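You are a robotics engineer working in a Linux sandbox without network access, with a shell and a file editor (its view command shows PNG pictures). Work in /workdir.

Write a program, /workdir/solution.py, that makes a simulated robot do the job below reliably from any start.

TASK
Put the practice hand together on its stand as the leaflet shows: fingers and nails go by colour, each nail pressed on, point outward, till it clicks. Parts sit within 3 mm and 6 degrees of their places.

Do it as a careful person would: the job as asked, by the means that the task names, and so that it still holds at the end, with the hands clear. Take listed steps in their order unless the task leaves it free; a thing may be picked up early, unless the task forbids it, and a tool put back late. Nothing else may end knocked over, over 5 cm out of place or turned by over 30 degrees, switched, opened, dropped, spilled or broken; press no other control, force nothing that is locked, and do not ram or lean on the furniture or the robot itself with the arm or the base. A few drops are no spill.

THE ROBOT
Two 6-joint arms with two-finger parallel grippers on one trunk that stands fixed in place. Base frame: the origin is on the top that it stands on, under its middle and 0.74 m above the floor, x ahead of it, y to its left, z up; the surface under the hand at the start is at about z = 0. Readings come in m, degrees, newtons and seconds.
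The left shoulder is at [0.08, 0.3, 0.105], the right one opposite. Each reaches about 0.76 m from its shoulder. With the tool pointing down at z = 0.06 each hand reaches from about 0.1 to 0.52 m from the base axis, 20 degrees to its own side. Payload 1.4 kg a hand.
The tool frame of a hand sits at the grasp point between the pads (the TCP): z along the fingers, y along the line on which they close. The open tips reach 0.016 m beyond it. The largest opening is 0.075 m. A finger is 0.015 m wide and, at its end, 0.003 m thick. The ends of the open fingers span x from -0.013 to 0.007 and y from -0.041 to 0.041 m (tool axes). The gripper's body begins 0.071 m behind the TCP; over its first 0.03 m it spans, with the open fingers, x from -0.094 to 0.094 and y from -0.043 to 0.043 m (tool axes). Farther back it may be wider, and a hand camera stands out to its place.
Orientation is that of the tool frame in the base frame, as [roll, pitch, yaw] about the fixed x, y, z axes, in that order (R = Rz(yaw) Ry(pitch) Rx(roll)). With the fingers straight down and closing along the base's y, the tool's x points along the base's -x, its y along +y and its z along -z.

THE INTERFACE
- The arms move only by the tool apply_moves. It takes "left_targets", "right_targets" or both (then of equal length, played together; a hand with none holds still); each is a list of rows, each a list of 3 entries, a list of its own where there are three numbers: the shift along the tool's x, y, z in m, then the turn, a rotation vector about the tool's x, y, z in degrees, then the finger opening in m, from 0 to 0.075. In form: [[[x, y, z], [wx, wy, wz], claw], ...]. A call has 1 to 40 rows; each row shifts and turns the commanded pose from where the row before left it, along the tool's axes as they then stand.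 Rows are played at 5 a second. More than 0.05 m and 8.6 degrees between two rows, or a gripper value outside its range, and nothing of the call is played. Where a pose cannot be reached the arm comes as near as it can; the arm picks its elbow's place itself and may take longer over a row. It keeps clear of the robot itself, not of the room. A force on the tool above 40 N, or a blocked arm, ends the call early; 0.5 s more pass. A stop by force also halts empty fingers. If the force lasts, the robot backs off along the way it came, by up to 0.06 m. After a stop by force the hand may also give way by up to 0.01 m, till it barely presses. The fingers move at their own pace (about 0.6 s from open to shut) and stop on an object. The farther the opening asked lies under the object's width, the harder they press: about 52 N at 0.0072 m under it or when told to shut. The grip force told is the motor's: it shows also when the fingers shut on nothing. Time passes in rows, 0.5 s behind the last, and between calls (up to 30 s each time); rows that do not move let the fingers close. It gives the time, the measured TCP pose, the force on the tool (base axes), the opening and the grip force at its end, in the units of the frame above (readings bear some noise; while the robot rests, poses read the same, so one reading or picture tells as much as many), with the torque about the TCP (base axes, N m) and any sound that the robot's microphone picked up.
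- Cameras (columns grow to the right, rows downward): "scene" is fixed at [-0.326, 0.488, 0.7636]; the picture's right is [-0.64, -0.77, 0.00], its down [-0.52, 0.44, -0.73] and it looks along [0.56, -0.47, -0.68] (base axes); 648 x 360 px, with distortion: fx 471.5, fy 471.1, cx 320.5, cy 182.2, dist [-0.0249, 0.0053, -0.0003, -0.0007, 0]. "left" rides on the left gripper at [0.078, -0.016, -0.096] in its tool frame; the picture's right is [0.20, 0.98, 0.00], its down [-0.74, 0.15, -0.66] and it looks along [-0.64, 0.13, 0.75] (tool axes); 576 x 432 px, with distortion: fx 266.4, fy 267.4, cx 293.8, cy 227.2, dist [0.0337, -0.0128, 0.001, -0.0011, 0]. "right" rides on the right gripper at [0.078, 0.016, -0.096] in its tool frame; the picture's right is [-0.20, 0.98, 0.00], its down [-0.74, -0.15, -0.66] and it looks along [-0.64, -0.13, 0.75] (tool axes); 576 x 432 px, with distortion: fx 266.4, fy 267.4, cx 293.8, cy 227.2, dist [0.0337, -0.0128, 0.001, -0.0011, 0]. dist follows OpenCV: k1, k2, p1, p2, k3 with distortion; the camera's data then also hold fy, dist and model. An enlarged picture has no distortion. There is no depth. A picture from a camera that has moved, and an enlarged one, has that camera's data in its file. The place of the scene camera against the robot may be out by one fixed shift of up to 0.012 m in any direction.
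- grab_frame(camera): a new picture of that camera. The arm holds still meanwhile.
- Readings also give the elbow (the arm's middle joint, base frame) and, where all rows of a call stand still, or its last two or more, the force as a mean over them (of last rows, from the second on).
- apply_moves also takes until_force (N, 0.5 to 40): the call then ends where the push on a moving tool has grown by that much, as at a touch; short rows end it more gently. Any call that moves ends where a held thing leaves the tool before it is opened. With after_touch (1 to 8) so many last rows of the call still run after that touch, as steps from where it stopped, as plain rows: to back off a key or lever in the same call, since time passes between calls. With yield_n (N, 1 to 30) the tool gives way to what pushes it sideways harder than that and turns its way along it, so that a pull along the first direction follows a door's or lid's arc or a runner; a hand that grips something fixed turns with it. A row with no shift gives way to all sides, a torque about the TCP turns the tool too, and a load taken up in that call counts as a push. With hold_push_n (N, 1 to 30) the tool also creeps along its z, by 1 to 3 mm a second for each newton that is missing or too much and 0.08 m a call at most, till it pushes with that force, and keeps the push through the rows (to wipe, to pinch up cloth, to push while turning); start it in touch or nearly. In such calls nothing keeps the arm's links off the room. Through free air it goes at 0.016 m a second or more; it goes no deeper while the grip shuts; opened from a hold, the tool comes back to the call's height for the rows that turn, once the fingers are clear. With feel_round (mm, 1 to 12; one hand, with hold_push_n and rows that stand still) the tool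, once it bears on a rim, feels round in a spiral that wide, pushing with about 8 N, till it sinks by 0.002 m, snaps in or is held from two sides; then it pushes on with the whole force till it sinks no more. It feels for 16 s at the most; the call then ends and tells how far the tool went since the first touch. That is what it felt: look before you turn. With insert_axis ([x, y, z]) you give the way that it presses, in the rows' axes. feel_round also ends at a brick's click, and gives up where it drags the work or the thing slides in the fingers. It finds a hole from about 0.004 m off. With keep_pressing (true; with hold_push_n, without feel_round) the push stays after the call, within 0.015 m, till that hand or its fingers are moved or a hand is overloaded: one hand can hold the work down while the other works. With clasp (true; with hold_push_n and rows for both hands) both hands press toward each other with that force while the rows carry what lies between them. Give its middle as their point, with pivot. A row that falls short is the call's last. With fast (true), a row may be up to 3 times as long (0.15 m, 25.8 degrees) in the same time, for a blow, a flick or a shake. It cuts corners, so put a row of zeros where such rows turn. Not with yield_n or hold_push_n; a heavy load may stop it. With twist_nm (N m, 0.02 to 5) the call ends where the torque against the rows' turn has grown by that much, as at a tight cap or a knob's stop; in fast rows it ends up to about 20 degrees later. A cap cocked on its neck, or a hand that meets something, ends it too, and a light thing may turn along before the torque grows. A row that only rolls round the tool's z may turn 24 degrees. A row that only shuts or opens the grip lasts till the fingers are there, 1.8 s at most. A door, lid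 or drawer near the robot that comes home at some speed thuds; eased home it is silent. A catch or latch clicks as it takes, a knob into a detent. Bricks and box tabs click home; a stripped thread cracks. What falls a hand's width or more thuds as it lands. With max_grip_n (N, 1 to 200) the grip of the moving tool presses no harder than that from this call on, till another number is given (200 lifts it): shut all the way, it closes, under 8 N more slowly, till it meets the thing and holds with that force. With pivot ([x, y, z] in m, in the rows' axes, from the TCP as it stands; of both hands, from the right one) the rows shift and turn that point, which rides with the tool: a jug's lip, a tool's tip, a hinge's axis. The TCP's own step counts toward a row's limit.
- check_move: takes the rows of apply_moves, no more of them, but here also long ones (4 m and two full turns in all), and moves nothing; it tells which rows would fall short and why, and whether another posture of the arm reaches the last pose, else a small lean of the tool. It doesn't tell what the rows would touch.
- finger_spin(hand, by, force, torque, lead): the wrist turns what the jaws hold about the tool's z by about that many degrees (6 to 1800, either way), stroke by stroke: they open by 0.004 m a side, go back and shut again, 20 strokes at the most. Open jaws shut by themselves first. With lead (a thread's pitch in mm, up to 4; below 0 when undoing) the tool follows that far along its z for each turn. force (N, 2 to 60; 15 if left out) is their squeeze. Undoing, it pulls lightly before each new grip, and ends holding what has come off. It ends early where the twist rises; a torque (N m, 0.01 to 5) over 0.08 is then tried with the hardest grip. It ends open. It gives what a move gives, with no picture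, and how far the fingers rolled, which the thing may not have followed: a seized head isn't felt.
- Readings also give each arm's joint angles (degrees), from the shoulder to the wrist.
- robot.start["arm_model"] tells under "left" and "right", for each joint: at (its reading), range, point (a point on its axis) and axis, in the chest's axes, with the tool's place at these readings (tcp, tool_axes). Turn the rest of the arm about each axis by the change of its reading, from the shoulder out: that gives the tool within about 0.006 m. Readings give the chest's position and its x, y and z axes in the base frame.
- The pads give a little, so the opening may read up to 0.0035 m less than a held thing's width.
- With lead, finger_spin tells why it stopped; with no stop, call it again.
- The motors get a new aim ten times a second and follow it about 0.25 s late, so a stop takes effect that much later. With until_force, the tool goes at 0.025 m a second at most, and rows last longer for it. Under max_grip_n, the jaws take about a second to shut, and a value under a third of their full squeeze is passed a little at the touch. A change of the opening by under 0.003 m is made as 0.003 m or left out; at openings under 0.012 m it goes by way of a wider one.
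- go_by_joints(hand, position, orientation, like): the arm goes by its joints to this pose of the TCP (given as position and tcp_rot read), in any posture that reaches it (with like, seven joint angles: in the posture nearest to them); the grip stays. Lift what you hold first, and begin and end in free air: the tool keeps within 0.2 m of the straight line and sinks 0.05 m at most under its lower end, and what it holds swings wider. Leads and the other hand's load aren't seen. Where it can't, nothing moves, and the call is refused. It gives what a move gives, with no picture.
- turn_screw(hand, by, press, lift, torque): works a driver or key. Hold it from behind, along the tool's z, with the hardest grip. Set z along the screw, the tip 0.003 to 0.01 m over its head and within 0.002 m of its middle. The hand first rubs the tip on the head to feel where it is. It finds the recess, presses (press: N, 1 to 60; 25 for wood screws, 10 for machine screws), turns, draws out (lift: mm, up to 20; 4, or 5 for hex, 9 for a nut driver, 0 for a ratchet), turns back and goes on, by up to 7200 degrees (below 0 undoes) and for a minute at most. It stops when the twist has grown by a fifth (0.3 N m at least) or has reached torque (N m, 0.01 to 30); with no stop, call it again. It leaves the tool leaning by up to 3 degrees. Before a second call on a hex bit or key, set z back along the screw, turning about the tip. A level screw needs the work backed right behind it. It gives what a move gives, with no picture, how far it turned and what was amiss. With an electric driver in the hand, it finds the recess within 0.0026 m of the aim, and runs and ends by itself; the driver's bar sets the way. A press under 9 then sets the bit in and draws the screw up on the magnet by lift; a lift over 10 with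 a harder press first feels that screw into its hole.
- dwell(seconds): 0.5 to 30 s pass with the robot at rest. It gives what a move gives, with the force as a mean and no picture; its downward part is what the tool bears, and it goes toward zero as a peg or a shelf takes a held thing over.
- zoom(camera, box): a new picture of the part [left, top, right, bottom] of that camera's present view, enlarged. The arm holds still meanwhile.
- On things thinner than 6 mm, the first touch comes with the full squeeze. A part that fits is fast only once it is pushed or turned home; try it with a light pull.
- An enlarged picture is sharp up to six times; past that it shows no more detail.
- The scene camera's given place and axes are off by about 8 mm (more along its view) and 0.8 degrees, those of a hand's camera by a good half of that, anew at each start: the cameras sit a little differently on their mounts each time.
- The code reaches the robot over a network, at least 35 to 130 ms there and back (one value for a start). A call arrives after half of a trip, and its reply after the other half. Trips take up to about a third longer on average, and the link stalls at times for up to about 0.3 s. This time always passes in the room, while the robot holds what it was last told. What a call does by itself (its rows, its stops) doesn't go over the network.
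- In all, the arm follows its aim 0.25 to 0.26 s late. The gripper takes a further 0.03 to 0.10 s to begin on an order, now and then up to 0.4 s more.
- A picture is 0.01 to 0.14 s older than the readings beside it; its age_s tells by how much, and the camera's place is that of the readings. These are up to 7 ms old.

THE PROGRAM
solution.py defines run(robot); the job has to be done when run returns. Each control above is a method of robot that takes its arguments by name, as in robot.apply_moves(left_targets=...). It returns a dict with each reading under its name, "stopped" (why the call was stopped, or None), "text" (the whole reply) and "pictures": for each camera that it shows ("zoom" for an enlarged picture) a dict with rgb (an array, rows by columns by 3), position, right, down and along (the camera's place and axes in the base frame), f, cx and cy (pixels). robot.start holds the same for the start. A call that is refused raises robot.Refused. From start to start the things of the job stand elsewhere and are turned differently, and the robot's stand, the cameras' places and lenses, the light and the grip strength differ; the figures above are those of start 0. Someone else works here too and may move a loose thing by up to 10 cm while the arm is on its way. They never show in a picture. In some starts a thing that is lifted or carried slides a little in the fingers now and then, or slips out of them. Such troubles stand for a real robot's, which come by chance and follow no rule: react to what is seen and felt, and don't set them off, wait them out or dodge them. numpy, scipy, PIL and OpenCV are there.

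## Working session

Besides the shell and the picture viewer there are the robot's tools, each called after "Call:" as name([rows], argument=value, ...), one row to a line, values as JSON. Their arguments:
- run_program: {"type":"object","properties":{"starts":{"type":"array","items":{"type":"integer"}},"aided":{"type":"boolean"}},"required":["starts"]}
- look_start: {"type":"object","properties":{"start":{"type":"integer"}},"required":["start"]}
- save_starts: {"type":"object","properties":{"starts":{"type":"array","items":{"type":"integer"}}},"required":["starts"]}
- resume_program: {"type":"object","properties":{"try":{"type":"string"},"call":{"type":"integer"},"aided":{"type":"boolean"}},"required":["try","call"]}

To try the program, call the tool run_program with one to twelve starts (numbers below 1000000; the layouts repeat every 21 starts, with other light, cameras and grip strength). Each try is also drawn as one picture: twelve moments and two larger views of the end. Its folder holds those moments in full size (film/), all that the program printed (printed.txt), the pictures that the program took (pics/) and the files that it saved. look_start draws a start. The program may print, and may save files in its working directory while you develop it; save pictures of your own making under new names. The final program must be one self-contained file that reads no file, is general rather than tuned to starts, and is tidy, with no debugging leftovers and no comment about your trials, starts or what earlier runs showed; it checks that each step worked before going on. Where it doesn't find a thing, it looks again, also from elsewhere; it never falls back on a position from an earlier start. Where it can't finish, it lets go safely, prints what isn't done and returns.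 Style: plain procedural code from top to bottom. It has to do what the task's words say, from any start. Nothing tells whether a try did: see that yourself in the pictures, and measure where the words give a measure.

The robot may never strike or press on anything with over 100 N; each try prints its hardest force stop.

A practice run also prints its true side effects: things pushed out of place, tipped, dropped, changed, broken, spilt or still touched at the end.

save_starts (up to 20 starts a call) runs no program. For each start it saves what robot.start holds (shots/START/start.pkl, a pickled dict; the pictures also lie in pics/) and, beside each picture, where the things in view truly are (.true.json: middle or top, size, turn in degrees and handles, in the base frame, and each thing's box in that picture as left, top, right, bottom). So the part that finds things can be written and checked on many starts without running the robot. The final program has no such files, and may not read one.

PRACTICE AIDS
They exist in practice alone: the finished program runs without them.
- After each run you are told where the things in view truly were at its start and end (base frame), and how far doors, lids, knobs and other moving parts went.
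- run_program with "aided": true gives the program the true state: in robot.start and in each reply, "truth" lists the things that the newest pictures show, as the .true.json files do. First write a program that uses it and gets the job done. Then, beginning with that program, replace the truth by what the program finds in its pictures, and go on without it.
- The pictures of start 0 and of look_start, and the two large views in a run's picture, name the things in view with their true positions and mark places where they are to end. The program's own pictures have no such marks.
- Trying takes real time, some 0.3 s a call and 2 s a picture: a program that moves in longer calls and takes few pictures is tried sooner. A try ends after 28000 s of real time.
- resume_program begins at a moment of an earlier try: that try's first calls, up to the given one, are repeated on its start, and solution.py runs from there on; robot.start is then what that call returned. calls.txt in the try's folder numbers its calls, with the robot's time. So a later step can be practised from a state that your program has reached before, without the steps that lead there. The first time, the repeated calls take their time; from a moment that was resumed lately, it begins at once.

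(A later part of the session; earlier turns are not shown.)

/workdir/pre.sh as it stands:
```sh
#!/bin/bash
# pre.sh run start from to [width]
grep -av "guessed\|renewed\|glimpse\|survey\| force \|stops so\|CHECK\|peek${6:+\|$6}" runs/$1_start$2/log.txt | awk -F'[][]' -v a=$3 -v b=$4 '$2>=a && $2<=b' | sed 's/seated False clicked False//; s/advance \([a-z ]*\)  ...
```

```bash
cd /workdir && for s in 1033 1035 1036 1041; do echo == $s; grep -a "STOPPED\|DONE\|FAILED\|CHECKP" runs/057_start$s/log.txt | grep -av "until\|touch" | cut -c1-170 | head -50; done
```

```text
== 1033
[109] CHECKPOINT 61
[171] STOPPED stopped in row 4 (left hand): the held thing left the tool; the commanded pose is now the measured one
[263] DONE palm TRUE off [-0.2  0.7  0.  -0. ] tilt 0
[263] CHECKPOINT 168
[360] DONE red finger TRUE off [ 0.7 -0.1 -0.5 -0.2] tilt 0
[360] CHECKPOINT 255
[431] DONE yellow finger TRUE off [-1.   0.3 -0.5 -0.2] tilt 0
[431] CHECKPOINT 321
[456] STOPPED stopped in row 8 (right hand): the held thing left the tool; the commanded pose is now the measured one
[516] DONE green finger TRUE off [-0.3  0.7 -0.5  0.5] tilt 0
[516] CHECKPOINT 378
[672] DONE blue finger TRUE off [ 0.5  0.3 -0.5 -1.2] tilt 0
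[672] CHECKPOINT 529
[876] DONE purple finger TRUE off [-0.2 -0.  -0.5 -0. ] tilt 0
[876] CHECKPOINT 740
[2114] FAILED red nail TRUE off [ 0.9 -0.3  2.9 -2. ] tilt 7
[2120] CHECKPOINT 1513
[2248] DONE yellow nail TRUE off [ 0.7 -0.1  0.8 -1. ] tilt 0
[2248] CHECKPOINT 1623
[2346] DONE green nail TRUE off [-0.3 -0.9  0.8  2. ] tilt 0
[2346] CHECKPOINT 1705
[2482] STOPPED stopped in row 2 (left hand): the force on the tool passed its limit at 100 N (the readings are from after the stop); the commanded pose is now the measure
[3439] STOPPED stopped in row 4 (right hand): the held thing left the tool; the commanded pose is now the measured one
[3488] STOPPED stopped in row 3 (left hand): the held thing left the tool; the commanded pose is now the measured one
[3591] FAILED blue nail TRUE off [ 35.2 -31.   -1.1   4.7] tilt 90
[3596] CHECKPOINT 2727
[3861] DONE purple nail TRUE off [-0.3 -0.1 -0.2  1. ] tilt 0
[3861] CHECKPOINT 2910
[4080] DONE palm TRUE off [-0.2  0.7  0.  -0. ] tilt 0
[4080] CHECKPOINT 3090
[5290] FAILED red finger TRUE off [-35.7 301.9 -12.5 156.8] tilt 0
[5296] CHECKPOINT 3846
[5391] DONE yellow finger TRUE off [ 1.5  0.8 -0.5 -1.2] tilt 0
[5391] CHECKPOINT 3916
[5398] DONE green finger TRUE off [ 1.8  0.5 -0.5 -0.5] tilt 0
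[5398] CHECKPOINT 3921
[6202] STOPPED stopped in row 28 (left hand): the held thing left the tool; the commanded pose is now the measured one
[6349] FAILED blue finger TRUE off [ 22.2 139.1 -12.5   8.8] tilt 0
[6355] CHECKPOINT 4623
[6360] DONE purple finger TRUE off [-0.1 -0.1 -0.5 -3. ] tilt 0
[6360] CHECKPOINT 4625
[6360] DONE yellow nail TRUE off [-0.3 -1.   0.8 -1. ] tilt 0
[6360] CHECKPOINT 4625
[6360] DONE green nail TRUE off [ 0.  -0.7  0.8  1. ] tilt 0
[6360] CHECKPOINT 4625
[6360] DONE purple nail TRUE off [0.1 0.4 0.8 1. ] tilt 0
[6360] CHECKPOINT 4625
== 1035
[126] CHECKPOINT 72
[315] DONE palm TRUE off [-1.  -0.2  0.  -1. ] tilt 0
[315] CHECKPOINT 212
[365] DONE red finger TRUE off [-0.1  0.9 -0.5 -0.2] tilt 0
[365] CHECKPOINT 254
[487] DONE yellow finger TRUE off [-0.3  0.1 -0.5 -0.2] tilt 0
[487] CHECKPOINT 358
[607] DONE green finger TRUE off [-0.6  0.1 -0.5  0.5] tilt 0
[607] CHECKPOINT 474
[692] DONE blue finger TRUE off [-0.6 -0.3 -0.5 -0.2] tilt 0
[692] CHECKPOINT 569
[807] DONE purple finger TRUE off [-0.1 -1.1 -0.5 -1. ] tilt 0
[807] CHECKPOINT 661
[908] DONE red nail TRUE off [-0.6  0.7  0.8  2. ] tilt 1
[908] CHECKPOINT 752
[1077] DONE yellow nail TRUE off [ 0.3 -0.3  0.8 -0. ] tilt 3
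[1077] CHECKPOINT 891
[1264] STOPPED stopped in row 2 (left hand): the force on the tool passed its limit at 51 N (the readings are from after the stop); the commanded pose is now the measured
[2299] FAILED green nail TRUE off [-0.7 -0.3  0.9  4. ] tilt 0
[2304] CHECKPOINT 1689
[2451] DONE blue nail TRUE off [-0.1  0.3 -0.2 -1. ] tilt 0
[2451] CHECKPOINT 1803
[2611] DONE purple nail TRUE off [0.1 0.1 0.8 1. ] tilt 1
[2611] CHECKPOINT 1937
[2627] DONE palm TRUE off [-1.1  0.   0.   1. ] tilt 0
[2627] CHECKPOINT 1952
[2627] DONE red finger TRUE off [ 0.4  0.8 -0.5 -2.2] tilt 0
[2627] CHECKPOINT 1952
[2650] DONE yellow finger TRUE off [ 0.2  0.9 -0.5  0.8] tilt 0
[2650] CHECKPOINT 1971
[3801] FAILED green finger TRUE off [-155.1   81.7  -12.5  -41.5] tilt 0
[3806] CHECKPOINT 2651
[3831] DONE blue finger TRUE off [-0.5 -0.6 -0.5 -1.2] tilt 0
[3831] CHECKPOINT 2675
[3854] DONE purple finger TRUE off [-0.8  0.8 -0.5 -1. ] tilt 0
[3854] CHECKPOINT 2691
[3854] DONE red nail TRUE off [ 0.7 -0.2  0.8  1. ] tilt 1
[3854] CHECKPOINT 2691
[3854] DONE yellow nail TRUE off [-0.4  0.4  0.8  0. ] tilt 4
[3854] CHECKPOINT 2691
[3854] DONE blue nail TRUE off [0.5 0.2 0.8 0. ] tilt 0
[3854] CHECKPOINT 2691
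[3854] DONE purple nail TRUE off [ 0.2 -0.5  0.8  1. ] tilt 0
[3854] CHECKPOINT 2691
[3863] DONE palm TRUE off [-1.1  0.   0.   1. ] tilt 0
[3863] CHECKPOINT 2704
[3863] DONE red finger TRUE off [-0.5  0.4 -0.5 -2.2] tilt 0
[3863] CHECKPOINT 2704
[3863] DONE yellow finger TRUE off [ 0.3 -0.  -0.5 -1.2] tilt 0
[3863] CHECKPOINT 2704
== 1036
[133] CHECKPOINT 82
[428] DONE palm TRUE off [-0.5 -0.1  0.   0. ] tilt 0
[428] CHECKPOINT 289
[479] DONE red finger TRUE off [ 0.2  0.3 -0.5 -0.2] tilt 0
[479] CHECKPOINT 332
[523] DONE yellow finger TRUE off [-0.4 -0.3 -0.5  0.8] tilt 0
[523] CHECKPOINT 378
[563] DONE green finger TRUE off [-0.2 -1.1 -0.5 -0.5] tilt 0
[563] CHECKPOINT 414
[675] DONE blue finger TRUE off [-0.5 -0.5 -0.5 -2.2] tilt 0
[675] CHECKPOINT 504
[773] DONE purple finger TRUE off [ 0.   0.1 -0.5 -1. ] tilt 0
[773] CHECKPOINT 590
[942] DONE red nail TRUE off [-0.2  0.2  1.8 -0. ] tilt 5
[942] CHECKPOINT 715
[1173] DONE yellow nail TRUE off [-0.2 -0.5  0.8 -1. ] tilt 1
[1173] CHECKPOINT 929
[1273] DONE green nail TRUE off [ 0.4 -0.2 -0.2  1. ] tilt 0
[1273] CHECKPOINT 1018
[1975] STOPPED stopped in row 2 (left hand): the force on the tool passed its limit at 42 N (the readings are from after the stop); the commanded pose is now the measured
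[2143] STOPPED stopped in row 12 (left hand): the held thing left the tool; the commanded pose is now the measured one
[2543] FAILED blue nail TRUE off [ -0.5 -71.7  -3.1  -0.2] tilt 176
[2554] CHECKPOINT 1880
[3790] FAILED purple nail TRUE off [-293.6 -255.6  -16.2  -36.3] tilt 42
[3807] CHECKPOINT 3156
[5027] FAILED palm TRUE off [-0.5 -1.1  7.   0. ] tilt 6
[5032] CHECKPOINT 4436
== 1041
[190] CHECKPOINT 113
[280] DONE palm TRUE off [-0.2  0.3  0.   0. ] tilt 0
[280] CHECKPOINT 200
[365] DONE red finger TRUE off [ 1.1  0.5 -0.5 -0.2] tilt 0
[365] CHECKPOINT 269
[472] DONE yellow finger TRUE off [-0.2  0.5 -0.5 -0.2] tilt 0
[472] CHECKPOINT 365
[591] DONE green finger TRUE off [-1.4  0.  -0.5  0.5] tilt 0
[591] CHECKPOINT 481
[637] STOPPED stopped in row 2 (right hand): the force on the tool passed its limit at 40 N (the readings are from after the stop); the commanded pose is now the measured
[704] DONE blue finger TRUE off [-1.2 -0.5 -0.5  0.8] tilt 0
[704] CHECKPOINT 559
[759] DONE purple finger TRUE off [-0.5 -0.5 -0.5 -0. ] tilt 0
[759] CHECKPOINT 606
[853] DONE red nail TRUE off [ 0.3 -1.   0.8  0. ] tilt 1
[853] CHECKPOINT 687
[975] DONE yellow nail TRUE off [ 0.6  0.  -0.2  0. ] tilt 0
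[975] CHECKPOINT 788
[1087] DONE green nail TRUE off [-0.3 -0.9  0.8  1. ] tilt 0
[1087] CHECKPOINT 883
[1180] DONE blue nail TRUE off [ 0.5 -1.2  1.8  0. ] tilt 1
[1180] CHECKPOINT 967
[1274] DONE purple nail TRUE off [ 0.9 -0.5  0.8 -2. ] tilt 0
[1274] CHECKPOINT 1052
[1282] DONE palm TRUE off [-0.1  0.2  0.  -1. ] tilt 0
[1282] CHECKPOINT 1066
[1282] DONE red finger TRUE off [-0.1  1.1 -0.5  0.8] tilt 0
[1282] CHECKPOINT 1066
[1282] DONE yellow finger TRUE off [-0.4  0.3 -0.5  0.8] tilt 0
[1282] CHECKPOINT 1066
[1282] DONE green finger TRUE off [-1.1  0.2 -0.5 -0.5] tilt 0
[1282] CHECKPOINT 1066
[1282] DONE blue finger TRUE off [-0.9 -0.1 -0.5 -0.2] tilt 0
[1282] CHECKPOINT 1066
[1282] DONE purple finger TRUE off [-1.4 -0.5 -0.5  1. ] tilt 0
[1282] CHECKPOINT 1066
[1282] DONE red nail TRUE off [ 0.3 -1.   0.8  0. ] tilt 0
[1282] CHECKPOINT 1066
[1282] DONE yellow nail TRUE off [0.6 0.  0.8 0. ] tilt 0
[1282] CHECKPOINT 1066
[1282] DONE green nail TRUE off [-0.3 -0.9  0.8  1. ] tilt 0
[1282] CHECKPOINT 1066
[1282] DONE blue nail TRUE off [ 0.5 -1.2  1.8  0. ] tilt 1
[1282] CHECKPOINT 1066
[1282] DONE purple nail TRUE off [ 0.9 -0.5  0.8 -2. ] tilt 0
[1282] CHECKPOINT 1066
```

```bash
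cd /workdir && ./pre.sh 057 1033 876 1330 150 | head -150
```

```text
[876] fit 169 purple finger m0.99 n73 s1.3
[876] review purple finger [-0.6 -0.4 1.3 0.6 0. -0.1] TRUE off [-0.2 -0. -0.5 -0.] tilt 0
[876] advance purple finger [-0.3 0.1 0. 0.2 -0.1 -0.1] seated True clicked False T [564. 50. 20.] yaw -28 tilt 0
[876] DONE purple finger TRUE off [-0.2 -0. -0.5 -0.] tilt 0
[876] END GAP left [-4.1 36.4]
[887] examine red nail True 2.91 lead 0.39 [273.9 -52.2 10.8 -35.7 0.5 -0.4] T [275. -52. 12.] yaw -36 tilt 0
[887] fit 171 tip holder m0.65 n26 s1.3
[887] adv T [275. -52. 12.] yaw -36 tilt 0
[887] pick left [-0. -0.6 16.2 -90. 0. 162.] cost 0.4
[897] fit 172 red nail m1.00 n48 s1.1
[898] fit 173 red nail m1.00 n47 s0.6
[909] shut 14.0 T [275. -52. 12.] yaw -36 tilt 0
[910] fit 174 red nail m0.90 n46 s0.7
[910] deliver [-0.7 -1.1 16.6 -89.5 1.9 161.7] seat 0.4 rest 2.7 [275. 5. -24. 0.]
[916] fit 175 red finger m0.99 n68 s1.7
[918] fit 176 red nail m0.74 n39 s1.0
[918] fit 177 red finger m0.90 n54 s1.1
[922] fit 178 red finger m1.00 n27 s0.6
[924] before [-0.2 -1.1 5.2 0.1 -0. 0.1] TRUE off [0.2 -1.1 6.8 1.] tilt 2
[928] step 7 False [-0.1 -0.7 5.1 0.1 -0. 0.1] TRUE off [-0.7 -1.6 6.8 1.] tilt 2
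[932] step 10 False [-0.4 -1.4 7.8 0.3 -0.1 0.1] TRUE off [0.2 -1.1 7.8 1.] tilt 2
[936] step 12.5 False [-0.4 -1. 5.4 0.6 -0.1 0.] TRUE off [0.2 -1.1 6.8 1.] tilt 2
[940] step 15 False [-0.3 -0.9 5.6 0.7 -0.1 0.] TRUE off [0.2 -1.1 6.8 1.] tilt 3
[945] step 18 False [-0.6 1.2 1. 1.3 -0. -0.1] TRUE off [0.2 1.1 1.8 1.] tilt 17
[945] pressed 0 0 False [-0.6 1.2 1. 1.3 -0. -0.1] TRUE off [0.2 1.1 1.8 1.] tilt 17
[948] fit 179 red nail m0.68 n49 s1.5
[955] examine red nail True 2.87 lead 0.24 [429.7 -1.8 22.2 65. -13.3 -1.2] T [430. -2. 24.] yaw 66 tilt 15
[955] fit 181 left stand None
[955] fit 182 red finger m1.00 n26 s1.2
[955] adv T [430. -2. 24.] yaw 66 tilt 15
[955] pick right [-0. -2.1 15.9 -90. 0. 171.] cost 0.5
[971] fit 183 red nail m0.93 n67 s1.1
[972] fit 184 red nail m0.94 n68 s0.9
[982] shut 13.79 T [430. -2. 24.] yaw 65 tilt 15
[983] fit 185 red nail m0.91 n42 s0.8
[983] deliver [-0.4 -1.4 16. -90.8 1.6 170.9] seat 0.1 rest 2.3 [373. 25. -24. 0.]
[985] fit 186 red finger m0.00 n0 s0.1
[985] fit 187 red finger m0.05 n3 s1.1
[985] SETBACK the red finger is not where it was
[987] examine red finger False -0.05 lead -0.05 [478.5 -23. 14.4 46.9 29.6 8.1] T [479. -10. 97.] yaw 64 tilt 7
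[987] slot False 0.88 0 2
[990] examine red finger False -0.05 lead -0.05 [479.3 -22.1 16.4 45.6 30.5 9.6] T [523. -56. 80.] yaw 88 tilt 44
[990] slot False 1.17 0 2
[997] examine red finger False -0.13 lead -0.13 [439.8 -10.8 24.5 89.5 -2.5 -177.] T [478. 18. 138.] yaw -133 tilt 25
[997] slot True 0.99 1 2
[1002] examine red finger False 0.05 lead 0.05 [474.8 -25.2 12.2 81.6 11.5 -3.] T [383. 56. 41.] yaw 146 tilt 43
[1002] slot True 0.26 2 2
[1008] examine palm True 0.69 lead 0.69 [520.7 -24.4 12.3 4.5 0.2 -0.4] T [514. -28. 23.] yaw 5 tilt 0
[1011] examine red finger False -0.17 lead -0.17 [838.7 230.8 252.5 85. -39.3 -18.8] T [435. -60. 53.] yaw 52 tilt 27
[1011] slot True 0.26 1 2
[1016] examine red finger False -0.06 lead 0.12 [835. 230.6 256.1 96.7 -26.2 -17.3] T [435. -60. 53.] yaw 52 tilt 27
[1016] slot False 1.02 0 2
[1027] examine red finger False 0.00 lead 0.00 [474.5 -22.3 11.9 65.5 0.3 0.1] T [434. -59. 52.] yaw 52 tilt 28
[1027] slot True 1.02 2 2
[1041] examine red finger False -0.01 lead -0.01 [471.3 -24.6 11.6 65.4 -0.8 -2.2] T [464. 6. 125.] yaw -128 tilt 36
[1041] slot False 1.00 0 2
[1041] deliver [-0.4 -1.4 16.1 -90.8 1.6 170.9] seat 0.7 rest 2.7 [355. 21. -24. 0.]
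[1045] fit 197 red nail m0.91 n41 s0.7
[1054] fit 198 red nail m0.82 n59 s1.5
[1054] review red nail [-5.7 83.8 -8. -7.8 -26.8 129.6] TRUE off [0.3 -0.1 2.9 -0.] tilt 17
[1077] examine red finger True 0.63 lead 0.08 [337.4 72.5 -1.3 -159.9 -2.2 -0.8] T [348. 48. 8.] yaw -160 tilt 0
[1077] slot True 1.02 6 8
[1077] fit 202 red nail m0.74 n53 s2.4
[1077] adv T [356. 25. 12.] yaw -160 tilt 17
[1077] adv T [348. 48. 8.] yaw -160 tilt 0
[1077] pick right [0. 33.6 18.5 90. 0. -153.] cost 0.7
[1089] fit 203 red finger m1.00 n54 s1.1
[1090] fit 204 red finger m0.98 n53 s0.6
[1096] shut 17.3 T [348. 48. 8.] yaw -159 tilt 0
[1098] fit 205 red finger m0.59 n47 s1.9
[1098] deliver [0.2 33.4 15.5 89.1 1. -149.8] seat 0.6 rest 2.0 [259. 71. 0. 0.]
[1109] fit 206 palm m0.99 n105 s0.8
[1112] fit 207 red finger m0.59 n47 s0.5
[1112] fit 208 palm m0.99 n111 s0.6
[1120] fit 209 palm m0.97 n109 s1.1
[1130] fit 210 red finger m0.38 n28 s1.4
[1130] set in 0 0 [0.3 -0.3 6.8 -1.2 0.3 -0.2] TRUE off [0.4 -0.3 3.5 -1.2] tilt 5
[1134] fit 211 red finger m0.61 n46 s0.7
[1134] review red finger [-0.1 0.2 5. 2.5 -1.4 -0.2] TRUE off [0.4 -0.3 -0.5 -1.2] tilt 0
[1134] adv T [430. -3. 24.] yaw 66 tilt 17
[1134] pick right [0. 0.1 15.5 90. 0. -171.] cost 0.9
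[1146] fit 212 red nail m0.00 n0 s0.0
[1146] fit 213 red nail m0.00 n0 s0.0
[1146] SETBACK the red nail is not where it was
[1173] examine red nail False 2.58 lead 0.11 [429. -2.3 22.5 67. -16.9 -3.9] T [430. -3. 24.] yaw 66 tilt 17
[1185] examine red nail True 2.70 lead 0.38 [429.1 -2.3 22.6 66.6 -17. -3.3] T [430. -3. 24.] yaw 66 tilt 17
[1185] fit 217 stand m1.00 n57 s1.3
[1185] fit 218 red finger m1.00 n24 s2.5
[1185] adv T [430. -3. 24.] yaw 66 tilt 17
[1185] pick left [-0. -0.6 16.2 -90. 0. 162.] cost 0.7
[1201] fit 219 red nail m0.96 n69 s1.3
[1202] fit 220 red nail m0.93 n67 s1.0
[1210] shut 13.79 T [430. -3. 24.] yaw 66 tilt 17
[1211] fit 221 red nail m0.85 n40 s0.9
[1211] deliver [-1.1 1.8 16.1 -89.1 4.2 160.8] seat 0.4 rest 3.1 [311. 35. -24. 0.]
[1214] fit 222 red finger m0.00 n0 s0.0
[1214] fit 223 red finger m0.03 n2 s5.5
[1214] SETBACK the red finger is not where it was
[1217] examine red finger False -0.00 lead -0.00 [474.2 -22.5 11.8 66.6 0.1 -0.2] T [480. 1. 101.] yaw 123 tilt 18
[1217] slot False 1.01 0 2
[1225] examine red finger False 0.00 lead 0.00 [474. -21.4 11.9 65.8 1.2 0.2] T [477. -26. 105.] yaw -40 tilt 32
[1225] slot False 1.01 0 2
[1228] examine red finger False 0.00 lead 0.00 [474. -21.4 11.9 65.8 1.2 0.2] T [397. -46. 65.] yaw 1 tilt 30
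[1228] slot False 1.00 0 2
[1235] examine red finger False 0.05 lead 0.05 [475.2 -22.4 11.4 67.9 25.9 -2.2] T [422. -27. 53.] yaw 129 tilt 22
[1235] slot True 1.00 2 2
[1238] examine palm True 0.68 lead 0.68 [519.8 -24.1 12.6 4.3 -0.3 -0.] T [514. -28. 23.] yaw 4 tilt 0
[1246] examine red finger False 0.00 lead 0.00 [475.5 -22.8 11.8 67.5 0.7 -0.4] T [397. -14. 68.] yaw -48 tilt 42
[1246] slot False 1.01 0 2
[1255] examine red finger False 0.00 lead 0.00 [475.5 -22.8 11.8 67.5 0.7 -0.4] T [431. -3. 74.] yaw 144 tilt 23
[1255] slot False 1.01 0 2
[1260] examine red finger False 0.08 lead 0.08 [473.5 -22.4 10.5 76.3 11.6 1.4] T [435. 7. 96.] yaw 82 tilt 30
[1260] slot True 0.18 2 2
[1266] examine red finger False 0.09 lead 0.09 [474.1 -22.4 10.4 76.8 11.8 1.2] T [490. -51. 94.] yaw -22 tilt 17
[1266] slot False 0.99 0 2
[1266] deliver [-1.1 1.8 16.1 -89.1 4.2 160.8] seat 0.8 rest 3.5 [281. 11. -24. 0.]
[1272] fit 233 red nail m0.83 n38 s1.0
[1281] fit 234 red nail m0.68 n49 s1.8
[1305] examine red finger True 0.48 lead 0.13 [326.7 -15.4 -1.5 63.2 1.6 1.2] T [306. -5. 8.] yaw 63 tilt 0
[1305] slot True 0.72 13 14
[1305] fit 238 tip holder m0.68 n88 s1.4
[1305] fit 239 red nail m0.94 n68 s2.2
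[1314] examine red nail True 2.40 lead 0.23 [282.7 7. 10.9 62.8 -18.1 -3.2] T [284. 6. 12.] yaw 63 tilt 19
[1314] fit 241 red finger m0.95 n37 s0.6
[1314] adv T [284. 6. 12.] yaw 63 tilt 19
[1314] adv T [306. -5. 8.] yaw 63 tilt 0
[1314] pick right [0. 33.6 18.5 90. 0. -153.] cost 0.6
[1325] fit 242 red finger m1.00 n51 s1.3
[1327] fit 243 red finger m1.00 n52 s1.1
[1330] shut 17.3 T [306. -5. 8.] yaw 63 tilt 0
```

```bash
cd /workdir && cat src/60_moving.py
```

```text
# ---------------------------------------------------------------- moving
# The joints are springs with dry friction: each comes to rest a little short of its aim. How much
# is learnt as the arm moves, and a push is made by leading the aims farther beyond the joints.

def read_pose(reply, side):
    turn = Rotation.from_euler("xyz", reply[side + "_tcp_rot"], degrees=True)
    return frame(turn.as_matrix(), reply[side + "_position"])


def read_joints(arm, tool):
    """Joint angles from a read tool pose. The angles that are told settle what the pose leaves vague."""
    q, (swing, lean, _, elbow, wrist, neck, roll) = joints_for(arm.base, tool), arm.angles
    mirror = -np.sign(arm.foot[Y])
    told = np.array([mirror * swing, lean, elbow, wrist, mirror * (neck - 90), mirror * roll]) * DEG
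    slopes = step_between(tool, links(arm.base, q + 1e-6 * np.eye(6))[-1]) / 1e-6 * DEG / spread(1, 1, 1, 0.4, 0.4, 0.4)
    return q + np.linalg.solve(slopes @ slopes.T + np.eye(6), told - q)


def note_reading(job, arm, reply, on_the_way=()):
    arm.angles, arm.opening = reply[arm.side + "_joint angles"], max(reply[arm.side + "_opening"], 0.0)
    reached = read_joints(arm, read_pose(reply, arm.side))
    note_joints(job, arm, np.array([q for q in on_the_way if abs(q[0] - reached[0]) > DEG] + [reached]))


def rows_for(arm, aims):
    """Rows that lead from the present aim through joint aims, split where they would be too long."""
    corners = np.vstack([arm.aim, aims])
    tools = links(arm.base, corners)[-1]
    steps = step_between(tools[:-1], tools[1:])
    counts = np.maximum(length(steps[:, :3]) / 0.042, length(steps[:, 3:]) / (7.5 * DEG)).astype(int) + 1
    between = [np.linspace(start, end, count + 1)[1:] for start, end, count in zip(corners, aims, counts)]
    tools = links(arm.base, np.vstack([arm.aim] + between))[-1]
    steps = step_between(np.eye(4), inverse(tools[:-1]) @ tools[1:])
    return [[step[:3].tolist(), (step[3:] / DEG).tolist(), float(arm.grip)] for step in steps]


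def listen(job, reply):
    """Note the time of a reply, and whether the part at hand was heard to click."""
    job.time = reply.get("t", job.time)
    job.part.clicked |= any(sound in str(reply.get("heard", "")) for sound in ("snap", "click"))
    return reply


def renew_aim(job, arm):
    """Rows are steps from the robot's aim, so give it an aim that is known, right where the arm is."""
    aim, arm.adrift = arm.q + USUAL_LEAD, False
    tool = links(arm.base, aim)[-1]
    try:
        reply = job.robot.go_by_joints(
            hand=arm.side, position=tool[:3, 3].tolist(), like=list(arm.angles),
            orientation=Rotation.from_matrix(tool[:3, :3]).as_euler("xyz", degrees=True).tolist())
    except job.robot.Refused as refusal:
        say('REFUSED', refusal)
        return
    arm.aim, arm.lead = aim, USUAL_LEAD
    note_reading(job, arm, reply)
    say('renewed', arm.side, ((arm.aim - arm.q) / DEG).round(2).tolist())


def send(job, arm, aims, **options):
    """Play joint aims in one call, and see that it ran to its end with the load still in the jaws."""
    reply = listen(job, job.robot.apply_moves(**{arm.side + "_targets": rows_for(arm, aims)}, **options))
    stopped, fell_short = reply["stopped"], "out of reach" in reply["text"]
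    note_reading(job, arm, reply, [] if stopped or fell_short else aims[:-1])
    arm.aim = arm.q if stopped else aims[-1]
    for each in job.arms:
        each.adrift |= bool(stopped)
    if fell_short and not stopped:
        renew_aim(job, arm)
    if arm.load is not None and ("left the tool" in str(stopped) or arm.opening < arm.width / 2 - 2 * MM):
        body = arm.load
        detach(job, arm, np.zeros(6))
        raise Setback(f"the {body.name} slipped out of the jaws")
    if stopped or fell_short:
        raise Setback(f"the {arm.side} arm stopped short")


def band_of(arm, q):
    """How far friction holds each joint from its aim. The shoulder's grows as the arm stretches out."""
    reach = length((links(arm.base, q)[2][..., :3, 3] - arm.foot)[..., :2])
    return arm.band * np.maximum(reach[..., None] / 0.32, 0.5) ** np.array([0, 1, 0, 0, 0, 0])


def lead_of(arm, q):
    """How far the aims have to lead the joints, with the weight of the load."""
    if arm.load is None:
        return arm.lead
    return arm.lead + HANDLING[arm.load.kind].weight * point_slopes(arm, arm.load.pose[:3, 3], q)[Z] / STIFFNESS


def learn_friction(arm, turned, ways):
    """Fit the band in which friction holds each joint to where the joint has come to rest."""
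    ways = np.where(ways != 0, ways, np.sign(turned) * (np.abs(turned) > 0.1 * DEG))
    lag, band = arm.aim - arm.q - lead_of(arm, arm.q), band_of(arm, arm.q)
    beyond = lag - np.where(ways != 0, ways * band, np.clip(lag, -band, band))
    gain = 0.6 if np.abs(turned).max() < 10 * DEG else 0.3
    arm.lead = np.clip(arm.lead + np.where(ways != 0, gain, 1) * np.clip(beyond, -0.6 * DEG, 0.6 * DEG), -2 * DEG, 2 * DEG)
    arm.band = np.clip(arm.band + 0.15 * ways * beyond * (gain > 0.5), 0.7 * FRICTION_BAND, 1.5 * FRICTION_BAND)


def follow(job, arm, path, free=True):
    """Move through read joint angles, a row for each."""
    aims, ways, before, start = [], np.zeros(6), arm.q, arm.q
    for q in path:
        moving = np.abs(q - before) > 0.02 * DEG
        ways, before = np.where(moving, np.sign(q - before), ways), np.where(moving, q, before)
        aims.append(q + lead_of(arm, q) + ways * band_of(arm, q))
    for first in range(0, len(aims), 30):
        send(job, arm, aims[first:first + 30])
    if free:
        miss = step_between(*links(arm.base, np.array([path[-1], arm.q]))[-1])
        H.misses.append(np.r_[np.abs(arm.q - start).max(), miss, arm.lead, arm.band, start, path[-1], arm.aim, arm.q, H.t])
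        if length(miss[:3]) > 0.02 or length(miss[3:]) > 4 * DEG:
            say('DESYNC', arm.side, mmdeg(miss), 'at', arm.q / DEG)
            renew_aim(job, arm)
            raise Setback(f"the {arm.side} arm was held up")
        learn_friction(arm, arm.q - start, ways)


def line_between(start, end, pace):
    """Poses along a straight line from after its start to its end, at most pace metres apart."""
    step = step_between(start, end)
    count = int(max(1, np.ceil(length(step[:3]) / pace), np.ceil(length(step[3:]) / (5 * DEG))))
    return nudged(start, np.linspace(0, 1, count + 1)[1:, None] * step)


def path_through(arm, tools):
    path = readings_for(arm, np.array(tools))
    if joint_room(path).min() < -JOINT_RESERVE:
        raise Setback(f"the {arm.side} arm cannot reach")
    return path


def glide(job, arm, tool, pace=0.015, free=True):
    """Move the tool along a straight line."""
    follow(job, arm, path_through(arm, line_between(tool_pose(arm), tool, pace)), free)


def sweep(arm, start, end):
    """Joint angles on the way from start to end, eased at both ends and close enough together to be rows."""
    tools = links(arm.base, np.linspace(start, end, 21))[-1]
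    steps = step_between(tools[:-1], tools[1:])
    count = int(20 * max(length(steps[:, :3]).max() / 0.03, length(steps[:, 3:]).max() / (6 * DEG))) + 1
    shares = np.r_[0.4, np.arange(1, count), count - 0.4, count] / count
    return start + shares[:, None] * (end - start)


def point_slopes(arm, spot, q=None):
    """How a spot of the tool moves with each joint (3 x 6), where the arm is or at joint angles q."""
    q = arm.q if q is None else q
    places = carry(links(arm.base, q + np.vstack([np.zeros(6), 1e-6 * np.eye(6)]))[-1], [spot])[:, 0]
    return (places[1:] - places[0]).T / 1e-6


def spot_at(arm, spot):
    return carry(tool_pose(arm), [spot])[0]


def home_in(job, arm, spot, target, tolerance, drop=0.0):
    """Bring a spot of the tool to where the shoulder alone would lower it by drop onto a target.

    The wrist and the shoulder are moved first, since they take the finest steps.
    """
    lead = arm.lead
    for attempt in range(8):
        slopes = point_slopes(arm, spot)
        miss = target - spot_at(arm, spot) + drop * slopes[:, 1] / slopes[Z, 1]
        if attempt > 2 and length(miss) > 5 * MM:
            arm.lead = lead
            raise Setback(f"something is in the way of the {arm.side} hand")
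        shares = (slopes * (0.005, 0.3, 0.005, 1, 1, 0)).T
        turns = shares @ np.linalg.solve(slopes @ shares, miss)
        shifts = np.abs(turns) * length(slopes.T) / tolerance / (1, 6 if drop else 1, 1, 1, 1, 1)
        if shifts.max() < 1:
            return
        follow(job, arm, [arm.q + np.clip(turns, -2 * DEG, 2 * DEG) * (shifts > 0.7)])


def sink(job, arm, depth):
    """Lower the tool by the shoulder alone, which leaves the wrist as it was set. What it meets stops it gently."""
    level, downward = spot_at(arm, TIP)[Z] - depth, -np.eye(6)[1] / point_slopes(arm, TIP)[Z, 1]
    follow(job, arm, np.linspace(arm.q, arm.q + depth * downward, 5)[1:], free=False)
    for _ in range(2):
        short = spot_at(arm, TIP)[Z] - level
        if short > 0.7 * MM:
            send(job, arm, [arm.aim + min(short, 4 * MM) * downward] * 2)


def push(job, arm, tools, spot, force):
    """Lead the tool through poses while a spot of it pushes with a force in N, given in the base's axes."""
    send(job, arm, path_through(arm, tools) + arm.lead + force @ point_slopes(arm, spot) / STIFFNESS)


def press(job, arm, spot, forces):
    """Push straight down with growing forces until the part clicks, then ease off.

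    It also ends where the spot skids aside by more than the wrist's give makes it seem to.
    """
    start = tool_pose(arm)

    def bear(force):
        push(job, arm, [raised(start, spot_at(arm, spot)[Z] - carry(start, [spot])[0, Z])] * 2, spot, -force * UP)
        return spot_at(arm, spot) - carry(start, [spot])[0]

    for force in forces:
        moved = bear(force)
        say(' force', force, moved * 1000)
        if moved[Z] < -0.02 or length(moved[:2]) > (3.5 + 0.3 * force) * MM or job.part.clicked:
            break
    bear(0.4 * force)
    bear(0)


def set_opening(job, arm, opening, force=200):
    """Open or shut the jaws where they are, and wait for them."""
    arm.grip = opening
    send(job, arm, np.tile(arm.q + arm.lead, (2 if force > 60 else 7, 1)), max_grip_n=force)
```

```bash
cd /workdir && R=runs/057_start1033; python3 mont.py v/a.png 3 500 $R/f178.jpg $R/f179.jpg $R/f180.jpg $R/f183.jpg $R/f185.jpg $R/f215.jpg && ./pre.sh 057 1033 2346 2500 150 | head -70; sed -n '/^def nail_shape/,/^def [a-z_]*(/p;/^def finger_shape/,/^def [a-z_]*(/p' src/20_shapes.py | head -70; grep -n "TAB_\|SLOT_\|NAIL_" src/20_shapes.py | head -20
```

```text
[2346] fit 405 green nail m0.94 n68 s1.2
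[2346] review green nail [0.4 -0.4 0.2 -0.8 -1. 0.3] TRUE off [-0.3 -0.9 0.8 2.] tilt 0
[2346] advance green nail [0.1 -0.2 0.3 -0.7 -0.5 0.5] seated True clicked True T [496. 113. 22.] yaw 9 tilt 0
[2346] DONE green nail TRUE off [-0.3 -0.9 0.8 2.] tilt 0
[2355] examine blue nail True 2.63 lead 0.40 [229.1 -142.3 4.5 173.2 -24.5 -0.] T [229. -143. 6.] yaw 173 tilt 24
[2355] adv T [229. -143. 6.] yaw 173 tilt 24
[2355] pick right [0. -7.8 15.2 -90. 0. -153.] cost 1.7
[2372] fit 407 blue nail m0.96 n69 s1.2
[2374] fit 408 blue nail m0.99 n71 s1.5
[2378] shut 14.0 T [230. -143. 6.] yaw 172 tilt 24
[2379] fit 409 blue nail m0.97 n37 s1.2
[2379] deliver [0.5 -7.9 16.9 -89.6 -0.2 -153.6] seat inf rest 2.1 [261. 45. -24. 0.]
[2383] fit 410 blue nail m0.92 n35 s0.3
[2390] fit 411 blue nail m1.00 n72 s0.9
[2390] review blue nail [-263.2 -101.7 -12.9 -19.4 -19.7 102.8] TRUE off [-266.9 -108.3 -15.2 104.2] tilt 24
[2390] adv T [259. 40. 6.] yaw 97 tilt 24
[2390] pick left [-2.2 -1.4 15.6 90. -8. 180.] cost 0.6
[2406] fit 412 blue nail m0.92 n66 s1.7
[2407] fit 413 blue nail m0.93 n67 s0.6
[2413] shut 14.0 T [259. 39. 6.] yaw 97 tilt 24
[2414] fit 414 blue nail m0.79 n31 s0.7
[2414] deliver [-1.8 -1.4 14.7 90.6 -8.3 -179.9] seat 0.1 rest 1.8 [253. 35. -24. 0.]
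[2426] fit 415 blue finger m1.00 n75 s1.1
[2428] fit 416 blue nail m0.80 n32 s0.6
[2428] fit 417 blue finger m0.97 n59 s0.6
[2437] fit 418 blue finger m0.78 n31 s1.6
[2447] before [-0.1 0. 5.4 -0.6 1.2 0.] TRUE off [0.5 -0.1 6.8 1.] tilt 1
[2451] step 7 False [-0.5 0.2 4.1 -0.7 1.4 0.1] TRUE off [0.5 -0.1 5.8 1.] tilt 1
[2455] step 10 False [-0.2 0.2 5.3 -0.7 1.4 0.1] TRUE off [1.1 -0.2 5.8 -0.] tilt 1
[2459] step 12.5 False [-0.5 0.2 3.8 -1. 1.4 0.1] TRUE off [0.5 -0.1 5.8 1.] tilt 1
[2463] step 15 False [-0.5 0.4 2.8 -1.1 1.4 0.2] TRUE off [0.5 -0.1 4.8 1.] tilt 1
[2463] pressed 0 0 False [-0.5 0.4 2.8 -1.1 1.4 0.2] TRUE off [0.5 -0.1 4.8 1.] tilt 1
[2466] fit 419 blue nail m1.00 n62 s0.8
[2466] review blue nail [0.1 0.3 4.1 -0.2 1.3 0.6] TRUE off [0.5 -0.1 4.8 1.] tilt 1
[2466] advance blue nail [-0. 0.3 3.2 0.1 0.8 0.6] seated True clicked False T [540. 106. 26.] yaw -8 tilt 1
[2466] press_home left [-0.7 -2. 21.8 90.2 -8. -178.5]
[2468] fit 420 blue nail m1.00 n49 s1.4
[2469] fit 421 blue nail m1.00 n53 s1.1
[2482] SETBACK the left arm stopped short
[2485] advance blue nail [-0.1 0.4 3.5 -0.2 0.8 0.4] seated True clicked False T [531. 107. 25.] yaw -1 tilt 7
[2485] press_home left [-1.8 -4.2 21.8 -89.7 12. 178.5]
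[2485] END GAP left [-8.1 19.]
[2494] fit 422 blue nail m0.14 n10 s3.5
[2494] fit 423 blue nail m0.92 n66 s3.9
[2495] fit 424 blue nail m0.94 n68 s2.0
def finger_shape(colour, nail_pose=None):
    """The origin lies under the ball's middle, with y toward the tip. A nail that has clicked on is part of it."""
    slot = SLOT_PLACES[colour]
    levels = ((0, 5.2), (2, 5.75), (5, 6.1), (8, 6.25), (10, 6.35), (12, 6.2), (14, 5.4), (15.3, 3.6), (16, 0.5))
    ball = np.vstack([ring(0, 0, z, radius, 24) for z, radius in levels])
    neck = box((-4.1, 4.1), (4, 16), (0, 12))
    rounded, flat = (2.2, 1, 0.2, 0, 0.33, 1.3, 2.95, 4.85), (1.8, 1.15, 0.4, 0, 0, 0, 0.13, 2.05)
    body = finger_section(16, FINGER_WIDTHS[colour], 15.35, rounded) + finger_section(slot - 10.5, 16.9, 15.35, rounded)
    nose = ((-10.5, 16.05), (3, 16.1), (7, 15.05), (9.5, 12.5), (11.1, 5.65))
    tip = [corner for y, width in nose for corner in finger_section(slot + y, width, BED_TOP, flat)]
    solids = [ball, neck, body, tip]
    marks = [mark(ball, colour, 32, 0.15, lambda at: at[:, Y] < 3.5 * MM),
             mark(body, "skin", 40, 0.25, lambda at: np.abs(at[:, Y] / MM - (slot + 5.5) / 2) < (slot - 30) / 2),
             mark(tip, "skin", 40, 0.15, lambda at: at[:, Y] > (slot - 9) * MM)]
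    coloured, skin = [ring(0, 0, 8, 3, 5), (0, 9, 6)], [box((-4, 4), np.linspace(22, slot - 12, 3), (8,))]
    beside = [box((-17, 17), np.linspace(18, slot + 5, 4), (7,)), box((-4, 4), (-12, slot + 21), (6,))]
    if nail_pose is None:
        marks.append(mark(box((-1.95, 1.95), (slot - 4.75, slot + 4.75), (BED_TOP - 0.3,)), "dark", 28))
        skin.append(box((-5, 5), (slot + 5,), (6,)))
    else:
        solids.append(carry(nail_pose, nail_shell(9, 7) * MM) / MM)
        marks.append(mark(carry(nail_pose, nail_shell(19, 13) * MM) / MM, colour, 72, 0.2))
        coloured.append(box((-3, 3), (slot, slot + 8), (12,)))
    return shape(solids, marks, [(colour, 1, np.vstack(coloured)), ("skin", 1, np.vstack(skin)), ("skin", -1, np.vstack(beside))])


def nail_shell(steps, arcs):
def nail_shape(colour):
    tab = box((-TAB_WIDTH / 2, TAB_WIDTH / 2), (TAB_MIDDLE - 4.2, TAB_MIDDLE + 4.2), (-TAB_DEPTH, 2))
    return shape([nail_shell(9, 7), tab], [mark(nail_shell(19, 13), colour, 72, 0.12)],
                 [(colour, 1, np.vstack([ring(0, 0, 3, 1, 10) * (size, 2.1 * size, 1) for size in (2.5, 5)])),
                  (colour, -1, np.vstack([ring(0, 0, 3, 1, 12) * (size, size + 6.5, 1) for size in (11, 16)]))])


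def seat_on_stand():
27:SLOT_PLACES = {"red": 46.0, "yellow": 66.1, "green": 75.3, "blue": 68.25, "purple": 52.0}
30:NAIL_TOP = 6.3
31:TAB_MIDDLE = -3.5
32:TAB_DEPTH = 5.8
33:TAB_WIDTH = 3
85:    places = [(x, TAB_MIDDLE, 0) for x in range(-88, 89, 44)]
136:    slot = SLOT_PLACES[colour]
173:    tab = box((-TAB_WIDTH / 2, TAB_WIDTH / 2), (TAB_MIDDLE - 4.2, TAB_MIDDLE + 4.2), (-TAB_DEPTH, 2))
189:    return shift(0, (SLOT_PLACES[colour] - TAB_MIDDLE) * MM, BED_TOP * MM)
```

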